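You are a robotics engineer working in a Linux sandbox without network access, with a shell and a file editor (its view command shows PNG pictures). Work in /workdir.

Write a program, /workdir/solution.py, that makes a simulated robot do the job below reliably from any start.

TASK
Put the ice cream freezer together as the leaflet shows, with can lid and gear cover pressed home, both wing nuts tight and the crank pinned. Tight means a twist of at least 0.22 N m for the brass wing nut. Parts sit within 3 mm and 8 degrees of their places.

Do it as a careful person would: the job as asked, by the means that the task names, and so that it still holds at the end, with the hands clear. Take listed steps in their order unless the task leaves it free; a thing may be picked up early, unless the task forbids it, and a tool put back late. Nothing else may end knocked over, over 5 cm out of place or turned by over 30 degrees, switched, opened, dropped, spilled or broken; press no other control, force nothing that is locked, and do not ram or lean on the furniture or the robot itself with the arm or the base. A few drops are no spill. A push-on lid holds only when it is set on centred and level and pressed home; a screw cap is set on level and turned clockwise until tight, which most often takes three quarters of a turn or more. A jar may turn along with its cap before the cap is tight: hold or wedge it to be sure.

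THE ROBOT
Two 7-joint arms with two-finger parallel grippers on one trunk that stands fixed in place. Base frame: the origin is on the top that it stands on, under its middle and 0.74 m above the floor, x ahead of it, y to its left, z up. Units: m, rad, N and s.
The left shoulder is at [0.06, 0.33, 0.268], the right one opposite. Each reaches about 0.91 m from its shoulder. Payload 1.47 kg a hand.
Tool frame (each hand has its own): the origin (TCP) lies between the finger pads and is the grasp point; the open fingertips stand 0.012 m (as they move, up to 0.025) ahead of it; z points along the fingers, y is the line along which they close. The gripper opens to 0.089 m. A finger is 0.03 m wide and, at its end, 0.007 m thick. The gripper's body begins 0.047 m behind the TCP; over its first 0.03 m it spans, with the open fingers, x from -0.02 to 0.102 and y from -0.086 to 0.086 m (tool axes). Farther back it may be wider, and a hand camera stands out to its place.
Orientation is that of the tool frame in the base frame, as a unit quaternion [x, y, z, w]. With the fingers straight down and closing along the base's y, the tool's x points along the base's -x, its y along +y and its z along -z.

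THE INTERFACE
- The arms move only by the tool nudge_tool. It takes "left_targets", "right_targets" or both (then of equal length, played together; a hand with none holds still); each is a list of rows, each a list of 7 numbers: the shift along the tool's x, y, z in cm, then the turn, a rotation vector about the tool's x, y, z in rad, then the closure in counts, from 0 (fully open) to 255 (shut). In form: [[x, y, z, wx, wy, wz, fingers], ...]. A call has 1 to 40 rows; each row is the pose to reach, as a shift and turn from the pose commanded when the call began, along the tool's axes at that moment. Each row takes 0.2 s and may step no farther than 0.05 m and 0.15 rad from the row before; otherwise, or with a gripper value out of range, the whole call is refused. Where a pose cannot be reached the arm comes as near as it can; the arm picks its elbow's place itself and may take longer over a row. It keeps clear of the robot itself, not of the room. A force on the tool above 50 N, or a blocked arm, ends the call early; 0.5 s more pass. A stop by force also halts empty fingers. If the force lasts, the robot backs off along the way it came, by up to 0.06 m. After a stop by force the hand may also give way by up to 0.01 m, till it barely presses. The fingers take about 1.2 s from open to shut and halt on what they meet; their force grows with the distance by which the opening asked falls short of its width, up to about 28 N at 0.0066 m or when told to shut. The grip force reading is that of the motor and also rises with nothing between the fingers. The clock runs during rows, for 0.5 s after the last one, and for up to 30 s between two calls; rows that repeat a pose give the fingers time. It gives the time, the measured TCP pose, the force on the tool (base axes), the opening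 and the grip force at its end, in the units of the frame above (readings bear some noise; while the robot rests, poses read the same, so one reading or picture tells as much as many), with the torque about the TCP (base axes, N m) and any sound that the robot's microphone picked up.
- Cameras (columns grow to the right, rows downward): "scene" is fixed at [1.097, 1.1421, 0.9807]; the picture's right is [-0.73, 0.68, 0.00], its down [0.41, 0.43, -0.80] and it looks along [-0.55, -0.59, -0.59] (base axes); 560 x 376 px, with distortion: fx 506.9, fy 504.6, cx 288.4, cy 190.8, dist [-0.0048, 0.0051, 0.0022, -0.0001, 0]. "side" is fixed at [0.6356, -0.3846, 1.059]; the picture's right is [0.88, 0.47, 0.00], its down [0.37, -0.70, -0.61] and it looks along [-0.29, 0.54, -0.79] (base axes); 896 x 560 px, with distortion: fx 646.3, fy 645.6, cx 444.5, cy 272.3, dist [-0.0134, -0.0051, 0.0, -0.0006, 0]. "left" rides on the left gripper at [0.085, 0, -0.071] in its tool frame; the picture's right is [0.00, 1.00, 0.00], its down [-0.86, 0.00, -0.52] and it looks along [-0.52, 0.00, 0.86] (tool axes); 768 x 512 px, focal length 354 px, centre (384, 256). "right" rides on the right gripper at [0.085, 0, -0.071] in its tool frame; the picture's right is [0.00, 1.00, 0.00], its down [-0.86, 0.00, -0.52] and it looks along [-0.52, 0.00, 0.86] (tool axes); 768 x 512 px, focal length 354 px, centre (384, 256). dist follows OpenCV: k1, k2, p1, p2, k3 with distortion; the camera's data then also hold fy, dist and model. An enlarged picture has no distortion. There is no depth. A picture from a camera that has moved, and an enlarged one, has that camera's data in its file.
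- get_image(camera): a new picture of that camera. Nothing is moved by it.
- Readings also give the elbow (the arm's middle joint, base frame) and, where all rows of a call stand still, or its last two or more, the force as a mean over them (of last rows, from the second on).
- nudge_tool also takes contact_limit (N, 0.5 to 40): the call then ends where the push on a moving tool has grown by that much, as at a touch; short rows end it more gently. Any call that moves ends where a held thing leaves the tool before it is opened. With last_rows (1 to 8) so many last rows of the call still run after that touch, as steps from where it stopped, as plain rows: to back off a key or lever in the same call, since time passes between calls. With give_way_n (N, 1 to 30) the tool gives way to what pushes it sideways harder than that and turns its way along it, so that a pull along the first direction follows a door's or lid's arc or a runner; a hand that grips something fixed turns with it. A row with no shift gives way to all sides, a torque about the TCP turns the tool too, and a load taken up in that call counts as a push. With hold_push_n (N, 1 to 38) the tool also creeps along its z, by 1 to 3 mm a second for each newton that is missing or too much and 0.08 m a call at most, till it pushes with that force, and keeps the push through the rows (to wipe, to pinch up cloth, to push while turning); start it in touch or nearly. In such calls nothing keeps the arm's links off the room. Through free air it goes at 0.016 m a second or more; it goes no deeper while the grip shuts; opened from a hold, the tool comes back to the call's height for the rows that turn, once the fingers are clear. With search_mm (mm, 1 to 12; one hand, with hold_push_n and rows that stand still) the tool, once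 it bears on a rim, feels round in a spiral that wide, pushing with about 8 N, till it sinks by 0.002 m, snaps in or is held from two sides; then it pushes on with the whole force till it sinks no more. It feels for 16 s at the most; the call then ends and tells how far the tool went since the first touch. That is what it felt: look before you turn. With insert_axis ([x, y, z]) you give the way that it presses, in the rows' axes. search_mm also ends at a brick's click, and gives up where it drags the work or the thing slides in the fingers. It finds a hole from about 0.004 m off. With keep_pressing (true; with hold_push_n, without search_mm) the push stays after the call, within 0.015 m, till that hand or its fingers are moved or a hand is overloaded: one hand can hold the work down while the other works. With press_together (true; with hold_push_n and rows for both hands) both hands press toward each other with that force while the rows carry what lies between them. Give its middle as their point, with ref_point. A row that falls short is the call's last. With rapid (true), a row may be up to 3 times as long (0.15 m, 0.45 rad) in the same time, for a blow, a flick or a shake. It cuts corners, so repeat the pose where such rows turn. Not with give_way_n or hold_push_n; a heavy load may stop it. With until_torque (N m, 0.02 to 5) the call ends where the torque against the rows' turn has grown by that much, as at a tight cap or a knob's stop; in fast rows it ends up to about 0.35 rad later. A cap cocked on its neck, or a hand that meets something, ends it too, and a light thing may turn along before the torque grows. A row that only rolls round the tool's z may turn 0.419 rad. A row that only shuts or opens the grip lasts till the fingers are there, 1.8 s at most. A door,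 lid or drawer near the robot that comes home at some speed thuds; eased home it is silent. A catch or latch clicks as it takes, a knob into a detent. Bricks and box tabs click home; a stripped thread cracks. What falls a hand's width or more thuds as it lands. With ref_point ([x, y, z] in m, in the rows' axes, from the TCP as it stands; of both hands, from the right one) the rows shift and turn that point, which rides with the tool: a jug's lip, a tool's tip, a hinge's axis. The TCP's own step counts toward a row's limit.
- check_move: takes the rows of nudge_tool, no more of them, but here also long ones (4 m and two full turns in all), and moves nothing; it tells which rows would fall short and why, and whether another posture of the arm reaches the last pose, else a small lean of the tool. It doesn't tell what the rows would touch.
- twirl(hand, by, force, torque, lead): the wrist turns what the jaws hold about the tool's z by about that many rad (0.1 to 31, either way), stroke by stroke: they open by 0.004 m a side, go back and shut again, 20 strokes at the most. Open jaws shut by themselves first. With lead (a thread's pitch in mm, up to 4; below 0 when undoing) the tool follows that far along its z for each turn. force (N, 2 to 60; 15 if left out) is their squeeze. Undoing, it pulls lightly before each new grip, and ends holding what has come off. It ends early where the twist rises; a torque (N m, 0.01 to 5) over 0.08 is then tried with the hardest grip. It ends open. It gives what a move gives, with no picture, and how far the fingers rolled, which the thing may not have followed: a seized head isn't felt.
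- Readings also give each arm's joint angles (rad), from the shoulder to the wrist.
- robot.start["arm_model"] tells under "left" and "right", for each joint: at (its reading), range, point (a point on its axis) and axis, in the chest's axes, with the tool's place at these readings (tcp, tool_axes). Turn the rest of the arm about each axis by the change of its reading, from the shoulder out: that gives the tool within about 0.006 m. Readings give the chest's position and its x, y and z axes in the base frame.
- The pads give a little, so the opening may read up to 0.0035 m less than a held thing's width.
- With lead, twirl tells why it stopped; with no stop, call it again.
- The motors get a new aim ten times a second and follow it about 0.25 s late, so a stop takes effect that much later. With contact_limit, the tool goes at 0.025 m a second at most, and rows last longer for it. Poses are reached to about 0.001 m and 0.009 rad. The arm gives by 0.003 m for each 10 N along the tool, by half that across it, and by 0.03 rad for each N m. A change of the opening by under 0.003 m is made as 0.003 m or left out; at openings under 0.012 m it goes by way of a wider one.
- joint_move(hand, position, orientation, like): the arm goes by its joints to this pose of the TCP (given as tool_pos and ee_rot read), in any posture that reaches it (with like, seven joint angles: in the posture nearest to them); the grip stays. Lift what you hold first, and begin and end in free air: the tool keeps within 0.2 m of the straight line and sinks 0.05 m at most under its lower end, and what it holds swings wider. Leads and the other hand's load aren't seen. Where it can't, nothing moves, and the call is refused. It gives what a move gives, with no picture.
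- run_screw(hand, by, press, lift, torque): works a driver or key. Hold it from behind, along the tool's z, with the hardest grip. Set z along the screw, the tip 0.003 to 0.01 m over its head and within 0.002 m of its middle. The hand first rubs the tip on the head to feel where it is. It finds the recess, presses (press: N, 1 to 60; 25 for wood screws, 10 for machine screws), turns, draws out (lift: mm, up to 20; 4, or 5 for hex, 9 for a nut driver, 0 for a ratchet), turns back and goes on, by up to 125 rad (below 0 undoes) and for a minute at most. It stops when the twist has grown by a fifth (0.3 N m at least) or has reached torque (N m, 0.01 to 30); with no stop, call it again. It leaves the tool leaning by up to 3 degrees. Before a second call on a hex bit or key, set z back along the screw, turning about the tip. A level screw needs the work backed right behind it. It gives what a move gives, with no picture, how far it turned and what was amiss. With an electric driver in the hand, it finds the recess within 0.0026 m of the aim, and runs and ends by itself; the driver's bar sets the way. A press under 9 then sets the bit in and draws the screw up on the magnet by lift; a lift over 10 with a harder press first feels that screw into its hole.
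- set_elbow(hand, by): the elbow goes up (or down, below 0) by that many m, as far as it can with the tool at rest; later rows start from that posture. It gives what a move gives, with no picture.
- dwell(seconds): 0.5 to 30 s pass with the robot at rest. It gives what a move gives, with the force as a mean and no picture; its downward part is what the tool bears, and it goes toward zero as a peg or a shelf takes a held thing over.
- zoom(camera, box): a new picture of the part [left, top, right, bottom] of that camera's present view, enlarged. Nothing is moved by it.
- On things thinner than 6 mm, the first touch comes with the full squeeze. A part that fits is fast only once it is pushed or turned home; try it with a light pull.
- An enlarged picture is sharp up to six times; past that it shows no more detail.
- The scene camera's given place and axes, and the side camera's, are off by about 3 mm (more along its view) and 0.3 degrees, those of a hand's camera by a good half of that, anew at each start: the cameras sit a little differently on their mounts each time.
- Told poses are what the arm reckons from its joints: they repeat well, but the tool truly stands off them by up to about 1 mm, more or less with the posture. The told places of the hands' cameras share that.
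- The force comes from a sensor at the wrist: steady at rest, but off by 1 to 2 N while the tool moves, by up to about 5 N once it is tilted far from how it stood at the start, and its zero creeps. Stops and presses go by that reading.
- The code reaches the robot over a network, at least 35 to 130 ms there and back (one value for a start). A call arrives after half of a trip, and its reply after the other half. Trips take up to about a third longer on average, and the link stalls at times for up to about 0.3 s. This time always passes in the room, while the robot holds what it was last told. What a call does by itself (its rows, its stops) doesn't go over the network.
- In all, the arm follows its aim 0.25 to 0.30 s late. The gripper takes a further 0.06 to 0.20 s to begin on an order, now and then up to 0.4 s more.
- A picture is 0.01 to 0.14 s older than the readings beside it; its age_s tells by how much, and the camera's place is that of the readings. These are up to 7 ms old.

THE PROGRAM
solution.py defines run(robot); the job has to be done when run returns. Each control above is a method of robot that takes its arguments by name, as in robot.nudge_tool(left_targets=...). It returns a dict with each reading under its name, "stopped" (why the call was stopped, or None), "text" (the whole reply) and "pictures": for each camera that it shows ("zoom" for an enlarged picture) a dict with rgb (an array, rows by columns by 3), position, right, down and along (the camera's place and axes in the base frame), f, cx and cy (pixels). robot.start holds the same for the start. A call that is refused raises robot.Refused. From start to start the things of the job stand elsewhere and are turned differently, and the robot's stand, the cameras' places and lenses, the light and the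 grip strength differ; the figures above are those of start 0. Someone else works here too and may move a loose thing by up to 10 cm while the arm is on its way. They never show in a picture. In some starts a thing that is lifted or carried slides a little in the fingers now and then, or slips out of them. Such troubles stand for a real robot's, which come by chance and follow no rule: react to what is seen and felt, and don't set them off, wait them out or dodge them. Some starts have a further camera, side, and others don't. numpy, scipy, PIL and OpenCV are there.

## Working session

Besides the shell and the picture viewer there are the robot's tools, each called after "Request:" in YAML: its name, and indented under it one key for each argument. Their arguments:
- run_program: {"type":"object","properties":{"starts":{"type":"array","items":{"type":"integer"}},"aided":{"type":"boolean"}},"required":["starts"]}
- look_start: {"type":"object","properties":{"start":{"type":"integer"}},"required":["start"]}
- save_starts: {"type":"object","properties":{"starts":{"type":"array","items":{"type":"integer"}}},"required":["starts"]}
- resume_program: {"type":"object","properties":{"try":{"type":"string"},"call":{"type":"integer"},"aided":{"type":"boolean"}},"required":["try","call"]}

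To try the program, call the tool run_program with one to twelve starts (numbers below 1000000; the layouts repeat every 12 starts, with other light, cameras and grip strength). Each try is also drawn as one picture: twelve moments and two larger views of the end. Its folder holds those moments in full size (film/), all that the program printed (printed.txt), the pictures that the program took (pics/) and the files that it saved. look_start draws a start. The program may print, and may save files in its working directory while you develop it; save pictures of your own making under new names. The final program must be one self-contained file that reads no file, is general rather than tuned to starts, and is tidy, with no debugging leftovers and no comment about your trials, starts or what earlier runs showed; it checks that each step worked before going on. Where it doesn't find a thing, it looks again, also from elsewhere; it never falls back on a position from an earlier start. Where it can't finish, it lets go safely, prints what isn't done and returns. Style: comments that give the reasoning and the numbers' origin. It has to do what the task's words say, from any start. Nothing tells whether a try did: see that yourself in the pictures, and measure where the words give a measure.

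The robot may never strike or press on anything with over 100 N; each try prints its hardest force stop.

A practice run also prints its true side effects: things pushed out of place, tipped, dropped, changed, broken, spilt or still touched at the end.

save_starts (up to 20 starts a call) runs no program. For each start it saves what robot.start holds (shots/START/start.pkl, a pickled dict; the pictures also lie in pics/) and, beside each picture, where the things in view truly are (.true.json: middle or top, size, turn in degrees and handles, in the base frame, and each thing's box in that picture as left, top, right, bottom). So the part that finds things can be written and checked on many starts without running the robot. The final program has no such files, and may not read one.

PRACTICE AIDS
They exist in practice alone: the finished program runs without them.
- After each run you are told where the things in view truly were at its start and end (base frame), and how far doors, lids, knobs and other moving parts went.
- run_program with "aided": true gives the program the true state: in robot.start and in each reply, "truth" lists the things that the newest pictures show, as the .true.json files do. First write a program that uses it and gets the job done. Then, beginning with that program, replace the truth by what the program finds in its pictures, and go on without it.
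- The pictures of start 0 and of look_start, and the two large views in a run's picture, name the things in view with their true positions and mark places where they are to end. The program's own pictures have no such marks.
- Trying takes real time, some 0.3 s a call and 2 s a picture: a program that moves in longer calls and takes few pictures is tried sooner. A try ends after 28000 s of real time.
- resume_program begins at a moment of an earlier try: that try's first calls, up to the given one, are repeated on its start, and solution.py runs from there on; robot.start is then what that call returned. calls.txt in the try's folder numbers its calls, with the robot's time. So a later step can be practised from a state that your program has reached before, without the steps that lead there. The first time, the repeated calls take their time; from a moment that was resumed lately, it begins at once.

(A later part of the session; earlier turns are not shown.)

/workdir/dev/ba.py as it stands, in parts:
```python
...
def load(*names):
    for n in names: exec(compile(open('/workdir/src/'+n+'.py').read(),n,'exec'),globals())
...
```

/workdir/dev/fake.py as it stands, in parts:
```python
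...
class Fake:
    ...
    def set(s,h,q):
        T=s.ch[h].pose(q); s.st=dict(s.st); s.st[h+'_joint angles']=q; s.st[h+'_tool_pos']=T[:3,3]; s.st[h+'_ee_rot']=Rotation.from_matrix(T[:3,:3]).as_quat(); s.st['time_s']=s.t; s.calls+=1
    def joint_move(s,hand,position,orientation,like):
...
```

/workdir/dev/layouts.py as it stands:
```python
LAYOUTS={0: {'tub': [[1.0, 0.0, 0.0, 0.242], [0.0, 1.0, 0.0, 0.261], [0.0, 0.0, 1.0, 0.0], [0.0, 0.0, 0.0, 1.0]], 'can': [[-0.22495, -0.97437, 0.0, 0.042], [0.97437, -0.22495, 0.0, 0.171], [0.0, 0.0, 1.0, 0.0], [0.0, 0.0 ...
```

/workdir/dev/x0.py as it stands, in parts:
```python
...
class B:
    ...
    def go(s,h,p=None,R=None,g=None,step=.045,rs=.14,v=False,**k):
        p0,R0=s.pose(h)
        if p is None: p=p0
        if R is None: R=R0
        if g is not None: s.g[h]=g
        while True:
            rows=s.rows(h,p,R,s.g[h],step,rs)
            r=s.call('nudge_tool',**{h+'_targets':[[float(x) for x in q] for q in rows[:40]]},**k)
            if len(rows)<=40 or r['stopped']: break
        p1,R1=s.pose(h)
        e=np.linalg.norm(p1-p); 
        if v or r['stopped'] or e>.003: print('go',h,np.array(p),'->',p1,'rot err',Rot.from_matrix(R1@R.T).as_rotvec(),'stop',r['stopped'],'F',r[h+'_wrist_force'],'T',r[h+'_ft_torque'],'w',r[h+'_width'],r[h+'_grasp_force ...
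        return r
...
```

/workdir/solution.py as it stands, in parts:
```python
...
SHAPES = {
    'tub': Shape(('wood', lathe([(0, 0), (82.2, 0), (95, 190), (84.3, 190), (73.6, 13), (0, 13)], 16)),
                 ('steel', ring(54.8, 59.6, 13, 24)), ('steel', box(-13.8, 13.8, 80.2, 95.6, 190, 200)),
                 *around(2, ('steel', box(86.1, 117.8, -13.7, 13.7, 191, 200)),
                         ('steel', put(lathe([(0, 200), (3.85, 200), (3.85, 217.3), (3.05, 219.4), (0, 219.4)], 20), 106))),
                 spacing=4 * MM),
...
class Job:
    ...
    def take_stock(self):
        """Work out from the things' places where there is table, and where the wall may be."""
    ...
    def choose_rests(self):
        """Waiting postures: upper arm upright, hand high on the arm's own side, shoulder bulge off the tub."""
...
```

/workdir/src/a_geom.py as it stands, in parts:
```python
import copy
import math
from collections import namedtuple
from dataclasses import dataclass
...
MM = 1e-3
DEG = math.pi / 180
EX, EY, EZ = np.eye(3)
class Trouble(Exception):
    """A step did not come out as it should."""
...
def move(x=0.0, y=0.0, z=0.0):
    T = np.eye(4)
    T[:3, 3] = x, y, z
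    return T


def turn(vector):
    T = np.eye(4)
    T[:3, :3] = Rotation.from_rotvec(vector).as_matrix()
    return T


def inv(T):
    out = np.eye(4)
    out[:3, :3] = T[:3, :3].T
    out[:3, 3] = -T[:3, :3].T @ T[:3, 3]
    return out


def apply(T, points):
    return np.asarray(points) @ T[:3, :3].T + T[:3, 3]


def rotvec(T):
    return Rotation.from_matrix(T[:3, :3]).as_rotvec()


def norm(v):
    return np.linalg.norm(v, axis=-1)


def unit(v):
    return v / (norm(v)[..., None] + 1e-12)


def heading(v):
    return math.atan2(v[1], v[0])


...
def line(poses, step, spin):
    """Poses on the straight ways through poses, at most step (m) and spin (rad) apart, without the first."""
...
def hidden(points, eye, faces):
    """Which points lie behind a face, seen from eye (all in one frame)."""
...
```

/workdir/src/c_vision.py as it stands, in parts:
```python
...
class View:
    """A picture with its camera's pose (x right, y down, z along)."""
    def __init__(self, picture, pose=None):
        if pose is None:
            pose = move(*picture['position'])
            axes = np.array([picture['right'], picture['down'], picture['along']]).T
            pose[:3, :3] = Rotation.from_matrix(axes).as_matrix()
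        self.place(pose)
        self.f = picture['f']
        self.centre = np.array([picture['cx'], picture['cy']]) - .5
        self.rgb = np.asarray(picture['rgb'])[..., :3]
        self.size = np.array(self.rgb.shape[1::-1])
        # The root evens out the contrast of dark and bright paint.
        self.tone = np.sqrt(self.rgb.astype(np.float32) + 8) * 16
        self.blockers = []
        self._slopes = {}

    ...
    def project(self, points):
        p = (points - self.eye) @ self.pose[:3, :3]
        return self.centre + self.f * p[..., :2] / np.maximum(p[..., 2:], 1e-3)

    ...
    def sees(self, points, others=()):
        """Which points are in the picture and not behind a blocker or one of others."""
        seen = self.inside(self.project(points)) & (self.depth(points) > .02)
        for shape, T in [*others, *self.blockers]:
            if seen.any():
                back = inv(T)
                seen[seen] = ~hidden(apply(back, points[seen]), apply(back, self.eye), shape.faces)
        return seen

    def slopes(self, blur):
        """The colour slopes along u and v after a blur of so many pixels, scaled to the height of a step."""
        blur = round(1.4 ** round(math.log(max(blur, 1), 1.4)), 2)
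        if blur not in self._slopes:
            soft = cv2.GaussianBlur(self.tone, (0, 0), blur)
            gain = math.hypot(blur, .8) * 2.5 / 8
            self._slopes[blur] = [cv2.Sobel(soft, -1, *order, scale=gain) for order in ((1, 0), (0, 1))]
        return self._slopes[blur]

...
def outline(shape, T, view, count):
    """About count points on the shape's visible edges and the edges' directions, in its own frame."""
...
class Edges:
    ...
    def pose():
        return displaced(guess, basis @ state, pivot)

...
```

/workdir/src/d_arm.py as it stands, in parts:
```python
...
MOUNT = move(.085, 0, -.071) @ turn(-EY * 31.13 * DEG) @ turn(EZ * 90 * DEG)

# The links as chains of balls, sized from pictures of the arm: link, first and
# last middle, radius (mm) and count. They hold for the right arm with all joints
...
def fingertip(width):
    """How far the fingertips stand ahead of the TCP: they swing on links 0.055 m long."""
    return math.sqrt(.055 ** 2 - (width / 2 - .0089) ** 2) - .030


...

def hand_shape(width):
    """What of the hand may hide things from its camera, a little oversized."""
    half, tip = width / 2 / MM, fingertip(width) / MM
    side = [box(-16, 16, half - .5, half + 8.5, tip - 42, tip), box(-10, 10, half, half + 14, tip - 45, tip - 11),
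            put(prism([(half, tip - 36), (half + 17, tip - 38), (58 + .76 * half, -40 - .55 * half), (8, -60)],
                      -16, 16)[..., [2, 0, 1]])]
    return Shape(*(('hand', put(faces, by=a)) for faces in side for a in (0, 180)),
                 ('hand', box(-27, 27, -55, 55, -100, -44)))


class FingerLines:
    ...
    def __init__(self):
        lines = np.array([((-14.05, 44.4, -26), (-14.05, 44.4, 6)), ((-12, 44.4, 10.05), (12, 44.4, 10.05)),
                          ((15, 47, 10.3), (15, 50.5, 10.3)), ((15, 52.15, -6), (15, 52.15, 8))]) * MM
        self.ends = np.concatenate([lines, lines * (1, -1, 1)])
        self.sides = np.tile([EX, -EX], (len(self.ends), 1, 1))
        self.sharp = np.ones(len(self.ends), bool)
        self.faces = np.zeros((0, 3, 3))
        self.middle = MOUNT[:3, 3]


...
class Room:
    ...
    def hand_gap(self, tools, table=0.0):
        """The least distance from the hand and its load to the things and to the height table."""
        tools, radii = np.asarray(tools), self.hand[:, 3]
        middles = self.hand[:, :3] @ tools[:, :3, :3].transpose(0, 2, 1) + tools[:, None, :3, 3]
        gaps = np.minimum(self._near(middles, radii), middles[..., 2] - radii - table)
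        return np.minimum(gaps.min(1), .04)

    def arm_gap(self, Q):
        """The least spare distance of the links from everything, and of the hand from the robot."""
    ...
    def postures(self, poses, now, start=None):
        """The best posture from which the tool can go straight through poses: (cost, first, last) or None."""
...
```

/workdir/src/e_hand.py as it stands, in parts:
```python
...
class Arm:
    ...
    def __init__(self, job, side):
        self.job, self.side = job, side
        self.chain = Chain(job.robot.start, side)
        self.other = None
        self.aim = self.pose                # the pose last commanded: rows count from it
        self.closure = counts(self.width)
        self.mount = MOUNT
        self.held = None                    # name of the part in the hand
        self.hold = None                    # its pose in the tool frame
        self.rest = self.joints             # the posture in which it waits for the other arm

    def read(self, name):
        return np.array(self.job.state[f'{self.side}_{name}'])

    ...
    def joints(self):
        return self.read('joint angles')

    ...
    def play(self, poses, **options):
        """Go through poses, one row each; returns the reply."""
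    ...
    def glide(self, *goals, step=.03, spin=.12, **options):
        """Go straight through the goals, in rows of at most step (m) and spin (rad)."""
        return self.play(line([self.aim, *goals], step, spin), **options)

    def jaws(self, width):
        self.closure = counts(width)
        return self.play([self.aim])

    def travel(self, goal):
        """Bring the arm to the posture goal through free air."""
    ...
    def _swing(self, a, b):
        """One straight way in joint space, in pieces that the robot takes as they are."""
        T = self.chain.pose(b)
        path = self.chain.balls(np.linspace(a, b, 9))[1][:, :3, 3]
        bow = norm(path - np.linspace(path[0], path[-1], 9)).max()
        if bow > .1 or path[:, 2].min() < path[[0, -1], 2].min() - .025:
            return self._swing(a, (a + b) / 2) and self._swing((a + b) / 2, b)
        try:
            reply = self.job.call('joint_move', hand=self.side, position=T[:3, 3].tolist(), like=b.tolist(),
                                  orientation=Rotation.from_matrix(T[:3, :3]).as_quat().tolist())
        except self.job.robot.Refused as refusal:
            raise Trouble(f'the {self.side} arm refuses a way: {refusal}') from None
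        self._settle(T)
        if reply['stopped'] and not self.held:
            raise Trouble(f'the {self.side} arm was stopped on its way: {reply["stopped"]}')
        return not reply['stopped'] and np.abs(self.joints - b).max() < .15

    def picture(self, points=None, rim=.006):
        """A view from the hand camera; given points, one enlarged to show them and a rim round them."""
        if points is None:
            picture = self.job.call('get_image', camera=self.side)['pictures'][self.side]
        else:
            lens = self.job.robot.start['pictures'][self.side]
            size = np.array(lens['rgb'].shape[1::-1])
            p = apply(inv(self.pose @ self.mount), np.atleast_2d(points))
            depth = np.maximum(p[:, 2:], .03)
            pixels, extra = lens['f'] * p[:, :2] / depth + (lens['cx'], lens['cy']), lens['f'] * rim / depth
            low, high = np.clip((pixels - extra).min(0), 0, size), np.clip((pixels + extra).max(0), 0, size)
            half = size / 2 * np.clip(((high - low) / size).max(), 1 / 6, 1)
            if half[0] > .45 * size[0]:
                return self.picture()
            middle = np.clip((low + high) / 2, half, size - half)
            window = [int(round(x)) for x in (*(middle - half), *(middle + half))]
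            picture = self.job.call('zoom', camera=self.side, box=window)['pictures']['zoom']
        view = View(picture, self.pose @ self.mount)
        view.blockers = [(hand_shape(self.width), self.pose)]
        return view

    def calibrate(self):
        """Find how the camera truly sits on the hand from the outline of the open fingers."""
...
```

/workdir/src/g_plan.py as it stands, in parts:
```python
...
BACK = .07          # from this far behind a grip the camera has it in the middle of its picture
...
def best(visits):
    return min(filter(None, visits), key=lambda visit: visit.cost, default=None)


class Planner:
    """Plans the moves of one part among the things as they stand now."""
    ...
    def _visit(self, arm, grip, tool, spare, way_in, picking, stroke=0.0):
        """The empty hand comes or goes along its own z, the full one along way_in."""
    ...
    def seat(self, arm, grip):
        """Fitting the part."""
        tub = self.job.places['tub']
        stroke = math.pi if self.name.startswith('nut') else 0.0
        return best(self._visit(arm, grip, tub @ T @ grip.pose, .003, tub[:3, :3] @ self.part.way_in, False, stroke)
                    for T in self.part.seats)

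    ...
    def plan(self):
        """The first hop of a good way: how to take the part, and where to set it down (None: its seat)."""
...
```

View /tmp/m.png

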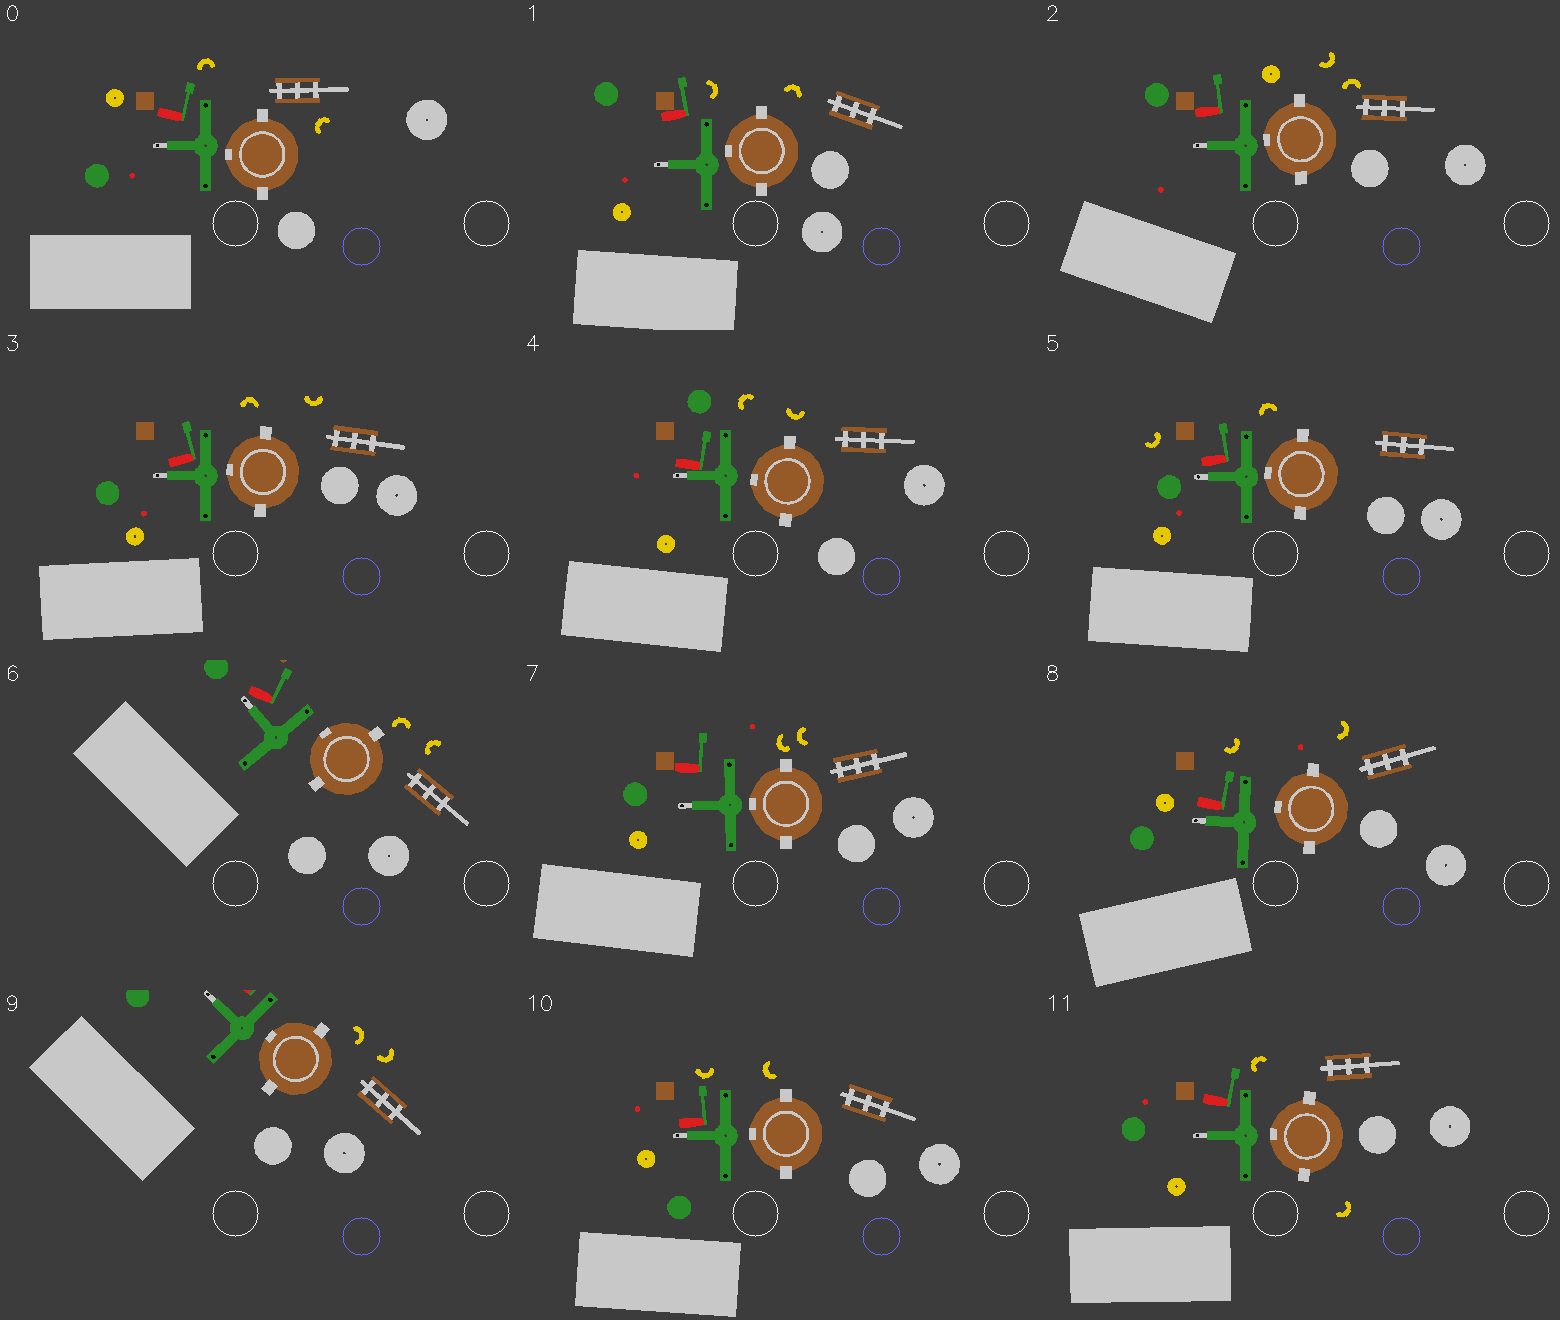

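```bash
cd /workdir; python3 - <<'E'
import re
def sub(path,a,b,n=1):
    s=open(path).read(); assert s.count(a)>=1,(path,a); open(path,'w').write(s.replace(a,b) if n==0 else s.replace(a,b,n))
# lazy tone, cheap blockers
sub('src/c_vision.py',"""        # The root evens out the contrast of dark and bright paint.
        self.tone = np.sqrt(self.rgb.astype(np.float32) + 8) * 16
""","")
sub('src/c_vision.py',"""            soft = cv2.GaussianBlur(self.tone, (0, 0), blur)
""","""            # The root evens out the contrast of dark and bright paint.
            soft = cv2.GaussianBlur(np.sqrt(self.rgb.astype(np.float32) + 8) * 16, (0, 0), blur)
""")
sub('src/c_vision.py',"""        for shape, T in [*others, *self.blockers]:
            if seen.any():
                back = inv(T)
                seen[seen] = ~hidden(apply(back, points[seen]), apply(back, self.eye), shape.faces)
        return seen
""","""        rays = unit(points - self.eye)
        for shape, T in [*others, *self.blockers]:
            k = seen & (norm(np.cross(rays, apply(T, shape.middle) - self.eye)) < shape.radius)
            if k.any():
                back = inv(T)
                seen[k] = ~hidden(apply(back, points[k]), apply(back, self.eye), shape.faces)
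        return seen
""")
sub('src/d_arm.py',"        self.middle = MOUNT[:3, 3]\n","        self.middle, self.radius = MOUNT[:3, 3], 0\n")
sub('src/d_arm.py',"def hand_shape(width):","@functools.cache\ndef hand_shape(width):")
sub('src/a_geom.py',"import copy\n","import copy\nimport functools\n")
sub('src/e_hand.py',"""        view = View(picture, self.pose @ self.mount)
        view.blockers = [(hand_shape(self.width), self.pose)]
        return view
""","""        return self.view(self.pose, picture)

    def view(self, tool, picture=None):
        \"\"\"The camera's view with the tool at a pose; without a picture it only tells what would be seen.\"\"\"
        view = View(picture or self.job.robot.start['pictures'][self.side], tool @ self.mount)
        view.blockers = [(hand_shape(round(self.width, 3)), tool)]
        return view

    def things(self, tool, without):
        \"\"\"The shapes and poses of all things but one, with the tool at a pose.\"\"\"
        places = {**self.job.places, **({self.held: tool @ self.hold} if self.held else {})}
        return [(SHAPES[name], T) for name, T in places.items() if name != without]
""")
E
cat > src/f_parts.py <<'E'


# ---------------------------------------------------------------------------
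# How each part rests, how it may be held and where it belongs
# ---------------------------------------------------------------------------

def pointing(yaw, lean=0.0):
    """Fingers down, the camera on the side that yaw points to; lean swings the hand to that side."""
    return turn(EZ * yaw) @ turn(EY * lean) @ turn(EX * math.pi)


def at(x=0, y=0, z=0, about=EZ, by=0):
    """A pose from mm and degrees."""
    return move(x * MM, y * MM, z * MM) @ turn(about * by * DEG)


def turns(count):
    return [at(by=360 * k / count) for k in range(count)]


@dataclass(eq=False)
class Grip:
    pose: np.ndarray                # of the tool, in the part's frame
    width: float                    # of the part between the fingers
    spare: float                    # how much wider they open to take it
    final: bool                     # whether it can be fitted like this
    cost: float


def grips(point, yaw, leans, width, reach=0, shift=0, spare=16, final=True, cost=0.0):
    """Grips on point (a pose) from above, leaning toward yaw, with the camera on either side.

    The fingertips pass the point by reach, and their middle line passes it shift to the side (mm).
    """
    slide = move(shift * MM, 0, reach * MM - fingertip(width * MM))
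    return [Grip(point @ pointing(yaw * DEG, lean * DEG) @ slide @ roll, width * MM, spare * MM, final, cost)
            for lean in leans for roll in turns(2)]


@dataclass
class Part:
    rests: list                     # poses in which it lies still on the table
    twins: list                     # turns that leave it as it is
    grips: list
    base: str = None                # the thing that it is fitted to
    seats: list = None              # where it may end, in the frame of that thing
    way_in: np.ndarray = None       # from its seat back to where it is clear of the others
    entry: float = None             # how far before its seat it has to be in line
    marks: list = None              # groups of points on the base to aim by, one picture each


def anyhow(x, y, z):
    """A seat in which the part may be turned any way."""
    return [at(x, y, z) @ T for T in turns(12)]


def circle(x, y, z, radius):
    return np.array([(at(x, y, z) @ T @ at(radius))[:3, 3] for T in turns(8)])


def stud(x):
    return np.r_[circle(x, 0, 220, 6), circle(x, 0, 211, 12)]


def nut(x):
    # It is turned by its hub. It is stood up by its wing tips, which lie only 9 mm over the
    # table before and 17 mm after, so a corner of the pads has to take them.
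    return Part([at(), at(z=9, about=EX, by=90)], turns(2),
                grips(at(z=2.5), 0, [0], 18)[:1] + grips(at(z=17), 90, [20, 28], 47.5, 5, 9, 12, final=False)
                + grips(at(z=17), 90, [90], 47.5, 7, spare=12, final=False),
                'tub', anyhow(x, 0, 209.7), .03 * EZ, .0097, [stud(x)])


UPRIGHT = [at()]
ROUND = turns(12)
HANDLE = at(0, 48, -80, EX, -90)
STUDS, CAN_RIM, HOUSING = [stud(-106), stud(106)], [circle(0, 0, 156, 48)], [circle(0, 0, 33, 30)]
SQUARE = [np.r_[circle(0, 127, 27, 9), circle(0, 112, 33, 9)]]
PARTS = {
    'tub': Part(UPRIGHT, [at()], [grip for yaw in (45, 67.5, 112.5, 135, 225, 247.5, 270, 292.5, 315)
                                  for grip in grips(at(by=yaw - 90) @ at(0, 87, 170, EX, -4), 0, [0], 10.5, spare=24)]),
    # The can is wider than the jaws open, so it is taken by its wall.
    'can': Part(UPRIGHT, ROUND, grips(at(0, 45.3, 132), 0, [0], 5.5, spare=20),
                'tub', anyhow(0, 0, 13), .22 * EZ, .011, STUDS),
    'dasher': Part([at(z=31.8, about=EY, by=90) @ at(by=45)], turns(4),
                   grips(at(z=184), 45, [22, 32, 55, 68], 8.5, 12, spare=20),
                   'can', anyhow(0, 0, 3), .22 * EZ, .137, CAN_RIM),
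    'lid': Part(UPRIGHT, ROUND, grips(at(z=14), 0, [0], 28)[:1], 'can', anyhow(0, 0, 146), .085 * EZ, .063, CAN_RIM),
    'frame': Part(UPRIGHT, [at()], grips(at(z=12), 90, [0], 60) + grips(at(z=16), 90, [15, -15], 60, cost=.5),
                  'tub', [at(z=200)], .042 * EZ, .022, STUDS),
    'nut 1': nut(-106),
    'nut 2': nut(106),
    # Only the thin first 11 mm of the fingers fit into the housing beside the gear's hub.
    'gear': Part(UPRIGHT, ROUND, grips(at(z=17.5), 0, [0], 20)[:1], 'frame', anyhow(0, 0, 4), .05 * EZ, .028, HOUSING),
    'cover': Part(UPRIGHT, ROUND, grips(at(z=19.5), 0, [0], 16.5)[:1], 'frame', anyhow(0, 0, 26), .03 * EZ, .006, HOUSING),
    # The crank is stood up by its handle, so that its hub can then be taken by the sides.
    'crank': Part([at(z=9.9, about=EX, by=96)] + [at(z=13, about=EY, by=by) for by in (90, -90)], [at()],
                  grips(at(), 90, [65], 23.7, 1, -3) + grips(at(), 90, [45], 23.7, -1, -4, cost=.5)
                  + [grip for yaw in (0, 180) for lean, reach, shift in ((45, 4, 6), (65, 4, 2), (90, 9, 0))
                     for grip in grips(HANDLE, yaw, [lean], 23, reach, shift, final=False)],
                  'frame', [at(0, 109.5, 20.3)], .052 * EY, .0355, SQUARE),
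    # The fingertips have to stay above the crank's hub, 6 mm over the shaft.
    'pin': Part(UPRIGHT, ROUND, grips(at(z=30.5), 0, [0], 12.2)[:1],
                'frame', anyhow(0, 126.6, 3.6), .04 * EZ, .0227, SQUARE),
}
ORDER = [name for name in PARTS if name != 'tub']
E
python3 - <<'E'
def sub(path,a,b,n=1):
    s=open(path).read(); assert s.count(a)>=1,(path,a); open(path,'w').write(s.replace(a,b,n))
sub('/workdir/src/g_plan.py',"""        tub = self.job.places['tub']
        stroke = math.pi if self.name.startswith('nut') else 0.0
        return best(self._visit(arm, grip, tub @ T @ grip.pose, .003, tub[:3, :3] @ self.part.way_in, False, stroke)
""","""        base = self.job.places[self.part.base]
        stroke = math.pi if self.name.startswith('nut') else 0.0
        return best(self._visit(arm, grip, base @ T @ grip.pose, .003, base[:3, :3] @ self.part.way_in, False, stroke)
""")
E
cat > src/i_work.py <<'E'

    # -- measuring ---------------------------------------------------------

    def measure(self, arm, name, views, spread, **options):
        """Fit a thing's shape to views (each with the tool's pose); returns its pose and the fit's quality."""
        for view, tool in views:
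            view.blockers = view.blockers[:1] + arm.things(tool, name)
        guess = arm.pose @ arm.hold if name == arm.held else self.places[name]
        return fit(SHAPES[name], guess, [view for view, _ in views], spread, **options)

    def snap(self, arm, points, rim=.006):
        return arm.picture(points, rim), arm.pose

    def locate(self, arm, name, views=()):
        """Measure a standing thing from where the hand is; returns the views used."""
        corners = apply(self.places[name], SHAPES[name].faces.reshape(-1, 3))
        views = [*views, self.snap(arm, corners, .012)]
        spin = 1e-4 if PARTS[name].twins is ROUND else .06
        T, quality = self.measure(arm, name, views, (.003, .003, .0007, .01, .01, spin))
        self.places[name] = T
        return views

    def inspect(self, arm):
        """Measure how the held part sits between the fingers."""
        name = arm.held
        corners = apply(arm.pose @ arm.hold, SHAPES[name].faces.reshape(-1, 3))
        T, quality = self.measure(arm, name, [self.snap(arm, corners)], (.002, .0006, .002, .012, .06, .012),
                                  axes=arm.pose[:3, :3], pivot=inv(arm.hold)[:3, 3] + .012 * arm.hold[2, :3])
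        arm.hold = inv(arm.pose) @ T

    def vantages(self, arm, name, marks):
        """Two poses near the tool's from which the camera sees the marks well, and from different sides."""
        start, room = arm.aim, arm.room()
        points = np.concatenate(marks)
        options = []
        for shift in np.mgrid[-2:3, -2:3, 0:2].reshape(3, -1).T * .04:
            tool = move(*shift) @ start
            view = arm.view(tool)
            seen = view.sees(points, arm.things(tool, None))
            rays = points - view.eye
            options.append((np.mean(seen * np.minimum(.13 / norm(rays), 1)) - .3 * norm(shift), unit(rays), tool))
        chosen = []
        for _ in range(2):
            def merit(option):
                apart = norm(np.cross(option[1], chosen[0][1])).mean() if chosen else 1
                return option[0] * min(apart, .5)
            for option in sorted(options, key=merit, reverse=True)[:25]:
                way = [chosen[0][2] if chosen else start, option[2], start]
                if (room.hand_gap(line(way, .015, 1)).min() > min(.008, room.hand_gap([start])[0] - .002)
                        and room.postures([start] + way, arm.joints, arm.joints)):
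                    chosen.append(option)
                    break
            if not chosen:
                return [start]
        return [option[2] for option in chosen]

    def sight(self, arm, name, marks, more=()):
        """Measure a standing thing round its marks with this arm, so that the arm's own errors cancel."""
        start, T = arm.aim, self.places[name]
        groups = [apply(T, mark) for mark in marks]
        views = []
        for tool in self.vantages(arm, name, groups + list(more)):
            arm.glide(tool)
            views += [self.snap(arm, group) for group in groups + list(more)
                      if arm.view(tool).sees(group, arm.things(tool, None)).mean() > .2]
        arm.glide(start)
        spin = 1e-4 if PARTS[name].twins is ROUND else .02
        self.places[name], quality = self.measure(arm, name, views, (.002, .002, .001, .003, .003, spin),
                                                  pivot=np.concatenate(marks).mean(0))
        return views

    # -- handling ----------------------------------------------------------

    def park(self, arm):
        if np.abs(arm.joints - arm.rest).max() > .15:
            arm.travel(arm.rest)

    def fetch(self, name, visit):
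        """Take a thing as the visit plans it, after two looks on the way down; returns the tool's pose."""
        arm, grip = visit.arm, visit.grip
        relative = inv(self.places[name]) @ visit.tool
        arm.jaws(grip.width + grip.spare)
        arm.travel(visit.posture)
        views = self.locate(arm, name)
        arm.glide(self.places[name] @ relative @ move(z=-.035))
        self.locate(arm, name, views)
        tool = self.places[name] @ relative
        if arm.glide(tool, step=.004, contact_limit=6)['stopped']:
            arm.glide(arm.aim @ move(z=-.05))
            raise Trouble(f'the fingers meet something beside the {name}')
        arm.jaws(0)
        if not -.0045 < arm.width - grip.width < .003:
            arm.jaws(grip.width + grip.spare)
            arm.glide(arm.aim @ move(z=-.05))
            raise Trouble(f'the fingers miss the {name}')
        arm.held, arm.hold, arm.grip = name, inv(arm.pose) @ self.places[name], grip

    def lift(self, arm):
        arm.glide(move(z=.04) @ arm.aim, step=.01)
        self.inspect(arm)

    def release(self, arm, spare):
        """Open the fingers by spare and draw them back."""
        self.places[arm.held], arm.held = arm.pose @ arm.hold, None
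        arm.jaws(arm.grip.width + spare)
        arm.glide(arm.aim @ move(z=-.02), step=.005)
        arm.glide(arm.aim @ move(z=.02 - BACK))

    def as_held(self, arm):
        return Grip(inv(arm.hold), arm.grip.width, arm.grip.spare, arm.grip.final, 0)

    def lay(self, arm, stop):
        """Set the held part down on the table at the pose stop."""
        name = arm.held
        visit = Planner(self, name).lay(arm, self.as_held(arm), stop)
        if visit is None:
            raise Trouble(f'the {name} cannot be set down as it is held')
        stop = visit.tool @ arm.hold
        arm.travel(visit.posture)
        self.inspect(arm)
        tool = stop @ inv(arm.hold)
        arm.glide(move(z=.006) @ tool, step=.015)
        arm.glide(move(z=-.003) @ tool, step=.001, contact_limit=3, )
        self.release(arm, arm.grip.spare)
        self.places[name] = stop

    def bring(self, name):
        """Get the part into a hand in a grip in which it can be fitted; returns that arm."""
        for _ in range(6):
            _, take, stop = Planner(self, name).plan()
            self.park(take.arm.other)
            self.fetch(name, take)
            self.lift(take.arm)
            if stop is None:
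                return take.arm
            self.lay(take.arm, stop)
        raise Trouble(f'the {name} does not come to lie as it is needed')

    def insert(self, arm, seat, way, start, end):
        """Move the held part from start to end before its seat along way, until it touches; returns what is left."""
        tool = seat @ inv(arm.hold)
        stages = [start] + ([start - .012, end + .008] if start - end > .025 else []) + [end]
        poses = []
        for k, (a, b) in enumerate(zip(stages, stages[1:])):
            poses += line([move(*way * a) @ tool, move(*way * b) @ tool], .005 if k == 1 else .0012, 1)
        arm.play(poses, contact_limit=5)
        return way @ ((arm.pose @ arm.hold)[:3, 3] - seat[:3, 3])

    def line_up(self, arm):
        """Bring the held part before its seat and measure both; returns the seat and the way out of it."""
        name, part = arm.held, PARTS[arm.held]
        visit = Planner(self, name).seat(arm, self.as_held(arm))
        if visit is None:
            raise Trouble(f'the {name} cannot be fitted as it is held')
        relative = inv(self.places[part.base]) @ visit.tool @ arm.hold
        arm.travel(visit.posture)
        self.inspect(arm)
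        self.sight(arm, part.base, part.marks)
        base = self.places[part.base]
        return base @ relative, base[:3, :3] @ unit(part.way_in)

    def approach(self, arm, seat, way, distance):
        """Bring the held part to that distance before its seat."""
        goal = move(*way * distance) @ seat
        arm.glide(move(*way * .008) @ goal @ inv(arm.hold), step=.015, spin=.06)
        self.inspect(arm)
        arm.glide(goal @ inv(arm.hold), step=.005, spin=.03)
E
cat > dev/common.py <<'E'
def true_places(truth):
    P={}
    for t in truth:
        n=t['name']; c=np.array(t['centre']); Y=turn(EZ*t['yaw']*DEG); base=move(c[0],c[1],0)
        if n=='ice cream tub': P['tub']=base@Y@turn(-EZ*90*DEG)
        elif n=='gear frame': P['frame']=base@Y@turn(-EZ*90*DEG)@move(y=-.053)
        elif n=='ice cream dasher': P['dasher']=move(*c)@Y@turn(EY*90*DEG)@turn(EZ*45*DEG)@move(z=-.103)
        elif n=='freezer crank': P['crank']=move(*c)@Y@turn(-EZ*90*DEG)@turn(EY*90*DEG)@move(y=-.0297,z=.040)
        elif n=='brass wing nut': P['nut 2' if 'nut 1' in P else 'nut 1']=move(*c)@Y@turn(EX*90*DEG)@move(z=-.012)
        elif n=='leaflet': P['leaflet']=base@Y@turn(-EZ*90*DEG)@move(x=.0965)
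        else:
            k={'cream can':'can','cream can lid':'lid','bevel gear':'gear','gear cover':'cover','crank pin':'pin','pin block':'block'}.get(n)
            if k: P[k]=base@Y
    return P
import json, pickle, time, os
np.set_printoptions(precision=3,suppress=True,linewidth=170)
def ortho(T):
    T=np.array(T,float); T[:3,:3]=Rotation.from_matrix(T[:3,:3]).as_matrix(); return T
def layout_of(start):
    t=true_places(start['truth'])
    return min(LAYOUTS,key=lambda s:sum(norm(np.array(LAYOUTS[s][k])[:2,3]-t[k][:2,3]) for k in t if k[:3]!='nut' and k not in('leaflet','block')))
def aid(job,s=None):
    s=layout_of(job.robot.start) if s is None else s
    job.places={k:ortho(T) for k,T in LAYOUTS[s].items()}
    job.take_stock()
    return s
E
cat > dev/trace.py <<'E'
# development only: log of calls and fits, overlays, checkpoints
LOG=open('log.txt','w') if __name__!='offline' else None
class Dev: calls=0; fits=0; job=None; t0=time.time()
def log(*a):
    s=' '.join(f'{x:.4g}' if isinstance(x,float) else str(x) for x in a)
    if LOG: LOG.write(s+'\n'); LOG.flush()
    else: print(s)
def overlay(shape,T,view,guess=None):
    im=np.ascontiguousarray(view.rgb[...,::-1]).copy()
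    for P,c in((guess,(255,0,255)),(T,(0,255,0))):
        if P is None: continue
        for u,v in view.project(apply(P,outline(shape,P,view,250)[0])): cv2.circle(im,(int(round(u*16)),int(round(v*16))),14,c,-1,cv2.LINE_AA,4)
    return im
_fit=fit
def fit(shape,guess,views,spread,**k):
    T,q=_fit(shape,guess,views,spread,**k)
    name=next((n for n,s in SHAPES.items() if s is shape),'fingers').split()[0]
    piv=k.get('pivot'); piv=shape.middle if piv is None else piv; ax=k.get('axes',np.eye(3))
    who=sys._getframe(2).f_code.co_name
    if who in('search','<genexpr>','<listcomp>','settle','<lambda>'): return T,q
    Dev.fits+=1
    log(f'  fit#{Dev.fits} {who} {name} n={len(views)} q={q:.2f} d=',((apply(T,piv)-apply(guess,piv))@ax*1e3).round(2),'r=',(rotvec(T@inv(guess))@ax/DEG).round(2))
    if LOG and views:
        ims=[overlay(shape,T,v) for v in views]; h=max(i.shape[0] for i in ims); ims=[cv2.resize(i,(768,512)) for i in ims]+[np.zeros((512,768,3),np.uint8)]*(len(ims)%2 if len(ims)>1 else 0)
        cv2.imwrite(f'f{Dev.fits:03d}_{name}.jpg',ims[0] if len(ims)==1 else np.vstack([np.hstack(ims[i:i+2]) for i in range(0,len(ims),2)]))
        def key(s): return next((n for n,x in SHAPES.items() if x is s),None) or ('hand',Dev.job.left.width if 0 else next(w/1000 for w in range(90) if hand_shape(round(w/1000,3)) is s))
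        pickle.dump(dict(name=name,who=who,guess=guess,T=T,q=q,spread=spread,k=k,views=[dict(jpg=cv2.imencode('.png',v.rgb)[1],pose=v.pose,f=v.f,centre=v.centre,blockers=[(key(s),P) for s,P in v.blockers]) for v in views]),open(f'f{Dev.fits:03d}.pkl','wb'))
    return T,q
import sys
_call=Job.call
def call(self,name,**a):
    Dev.job=self
    try: r=_call(self,name,**a)
    except self.robot.Refused as e: log('REFUSED',name,e); raise
    Dev.calls+=1
    if name not in('zoom','get_image','check_move'):
        side=a.get('hand') or('left' if 'left_targets' in a else 'right'); f=sys._getframe(1)
        while f.f_code.co_name in('play','glide','_swing','<genexpr>'): f=f.f_back
        extra=[l for l in r['text'].split('\n') if l and not l.startswith(('time_s','left_','right_','chest','hardest','stops so','truth'))]
        opts={k:v for k,v in a.items() if k not in('left_targets','right_targets','position','orientation','like','hand')}
        log(f'{Dev.calls} t={r["time_s"]:.1f} {f.f_code.co_name} {side[0]}',(np.array(r[side+'_tool_pos'])*1e3).round(1),'F',np.array(r[side+'_wrist_force']).round(1),'M',np.array(r[side+'_ft_torque']).round(3),f'w={r[side+"_width"]*1e3:.1f}',opts or '',' | '.join(extra)[:330])
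    return r
Job.call=call
def checkpoint(job,tag):
    if not LOG: return
    st={k:v for k,v in job.robot.start.items()}
    pickle.dump(dict(calls=Dev.calls,start=st,job={k:v for k,v in job.__dict__.items() if k not in('robot','state','arms','left','right')},
        arms=[{k:(v if k!='grip' or v is None else v.__dict__) for k,v in a.__dict__.items() if k not in('job','other','chain')} for a in job.arms]),open(f'ck_{tag.replace(" ","")}.pkl','wb'))
    log(f'== checkpoint {tag} call {Dev.calls} wall {time.time()-Dev.t0:.0f}s')
class Proxy:
    def __init__(s,robot,start): s._r=robot; s.start=start
    def __getattr__(s,n): return getattr(s._r,n)
def restore(robot,blob):
    import base64,zlib
    ck=pickle.loads(zlib.decompress(base64.b64decode(blob)))
    for p in ck['start']['pictures'].values(): p['rgb']=np.zeros(p['rgb'],np.uint8)
    job=Job(Proxy(robot,ck['start'])); job.__dict__.update(ck['job']); job.state=robot.start; Dev.calls=ck['calls']
    for a,d in zip(job.arms,ck['arms']):
        a.__dict__.update(d)
        if d.get('grip'): a.grip=Grip(**d['grip'])
    return job
E
cat > build.py <<'E'
import sys,glob,pickle,base64,zlib
# build.py -> the final program;  build.py dev/x.py ... [ck.pkl] -> with development code (and a checkpoint) appended
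parts=sorted(glob.glob('/workdir/src/*.py'))
s=''.join(open(p).read() for p in parts)
for p in sys.argv[1:]:
    if p.endswith('.pkl'):
        ck=pickle.load(open(p,'rb'))
        for pic in ck['start']['pictures'].values(): pic['rgb']=pic['rgb'] if isinstance(pic['rgb'],tuple) else pic['rgb'].shape
        s+='\nBLOB=%r\n'%base64.b64encode(zlib.compress(pickle.dumps(ck))).decode(); print('resume at call',ck['calls'])
    else: s+='\n\n'+open(p).read()
open('/workdir/solution.py','w').write(s)
E
cat > dev/x1.py <<'E'
def peek(job,arm,tag):
    cv2.imwrite(f'p_{tag}.jpg',arm.picture().rgb[...,::-1])
def run(robot):
    job=Job(robot); log('layout',aid(job))
    for arm in job.arms: log(arm.side,arm.calibrate())
    # tub drag trial
    P=Planner(job,'tub'); P.rooms={job.right:job.right.room(['tub'])}
    room=job.right.room()
    T=job.places['tub']
    take=best(P.take(job.right,g,T) for g in P.part.grips)
    log('take',take and (take.cost,P.part.grips.index(take.grip)))
    arm=job.right
    job.fetch('tub',take); checkpoint(job,'tubheld')
    start=arm.aim
    for z in(1,2,3,4): arm.glide(move(z=z*MM)@start)
    arm.glide(move(z=1*MM)@start)
    for k in range(1,5): arm.glide(move(.008*k,-.006*k,1*MM)@start,step=.003)
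    arm.glide(move(.032,-.024,0)@start)
    job.release(arm,.024); job.locate(arm,'tub'); peek(job,arm,'tub')
    job.choose_rests(); job.park(job.left); checkpoint(job,'can')
    for name in('can','dasher'):
        arm=job.bring(name); checkpoint(job,name+'held')
        seat,way=job.line_up(arm); part=PARTS[name]
        job.approach(arm,seat,way,.2 if name=='can' else part.entry+.025); peek(job,arm,name+'0')
        left=job.insert(arm,seat,way,.2 if name=='can' else part.entry+.025,-.006); log('LEFT',name,left*1e3); peek(job,arm,name+'1')
        job.release(arm,.01); peek(job,arm,name+'2'); job.locate(arm,name)
        if name=='can':
            c=job.places['can'][:3,3]; C=pointing(heading(arm.pose[:3,0]),-31*DEG)@arm.mount; C[:3,3]=c+EZ*.38; G=C@inv(arm.mount); r=arm.room().postures([G],arm.joints)
            if r: arm.travel(r[1]); cv2.imwrite('p_inside.jpg',arm.picture(c,.05).rgb[...,::-1])
        checkpoint(job,'after'+name)
E
sed -i 's/        self.hold = None                    # its pose in the tool frame/&\n        self.grip = None                    # the grip by which it was taken/' src/e_hand.py
python3 build.py dev/layouts.py dev/common.py dev/trace.py dev/x1.py; python3 - <<'E'
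import os
os.chdir('/tmp')
__name__='offline'
exec(open('/workdir/solution.py').read()); exec(open('/workdir/dev/fake.py').read())
job=Job(Fake(10)); aid(job,10)
P=Planner(job,'tub'); T=job.places['tub']
print([(v and round(v.cost,1)) for v in (P.take(job.right,g,T) for g in P.part.grips)])
print(job.left.joints, job.left.room().arm_gap(job.left.joints[None]))
E
```

```text
[None, None, None, None, None, None, None, None, None, np.float64(5.0), np.float64(1.3), np.float64(2.2), np.float64(0.8), np.float64(2.0), np.float64(0.8), np.float64(1.8), np.float64(1.9), np.float64(1.7)]
[-1.468 -0.258 -0.07   1.922 -0.017  1.477  1.607] [0.029]
```

Request:
run_program:
  starts: [10]
  aided: true

```text
start 10: the program crashed; ended at 39 s after 34 calls; force stops 0; side effects: none; picture: runs/009_start10/film.png
truly, at the start (base frame, m): ice cream tub middle [0.27, 0.251, 0.11], turned 90.0 degrees; cream can middle [0.153, 0.036, 0.078], turned 16.0 degrees; ice cream dasher middle [0.341, 0.009, 0.032], turned -109.0 degrees; gear frame middle [0.265, 0.463, 0.016], turned 90.0 degrees; bevel gear middle [0.204, 0.619, 0.013], turned -176.0 degrees; freezer crank middle [0.337, 0.496, 0.013], turned 95.0 degrees; crank pin middle [0.335, 0.642, 0.02], turned 142.0 degrees; cream can lid middle [0.19, -0.153, 0.014], turned -92.0 degrees; brass wing nut middle [0.429, 0.464, 0.009], turned 95.0 degrees; brass wing nut middle [0.435, 0.297, 0.009], turned 26.0 degrees; gear cover middle [0.076, 0.532, 0.018], turned 148.0 degrees; leaflet middle [-0.1, 0.588, 0.133], turned 86.0 degrees
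truly, at the end (base frame, m): ice cream tub middle [0.299, 0.227, 0.11], turned 91.0 degrees; cream can middle [0.198, -0.025, 0.078], turned 13.0 degrees; ice cream dasher middle [0.341, 0.009, 0.032], turned -109.0 degrees; gear frame middle [0.265, 0.463, 0.016], turned 90.0 degrees; bevel gear middle [0.204, 0.619, 0.013], turned -176.0 degrees; freezer crank middle [0.337, 0.496, 0.013], turned 95.0 degrees; crank pin middle [0.335, 0.642, 0.02], turned 142.0 degrees; cream can lid middle [0.19, -0.153, 0.014], turned -92.0 degrees; brass wing nut middle [0.429, 0.464, 0.009], turned 95.0 degrees; brass wing nut middle [0.435, 0.297, 0.009], turned 26.0 degrees; gear cover middle [0.076, 0.532, 0.018], turned 148.0 degrees; pin block middle [0.382, 0.57, 0.014], turned 90.0 degrees; rock salt box middle [-0.12, -0.31, 0.095], turned 102.0 degrees
Traceback (most recent call last):
  File "solution.py", line 1406, in run
    arm=job.bring(name); checkpoint(job,name+'held')
  File "solution.py", line 1253, in bring
    self.fetch(name, take)
    ~~~~~~~~~~^^^^^^^^^^^^
  File "solution.py", line 1211, in fetch
    raise Trouble(f'the fingers meet something beside the {name}')
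<run_path>.Trouble: the fingers meet something beside the can
```

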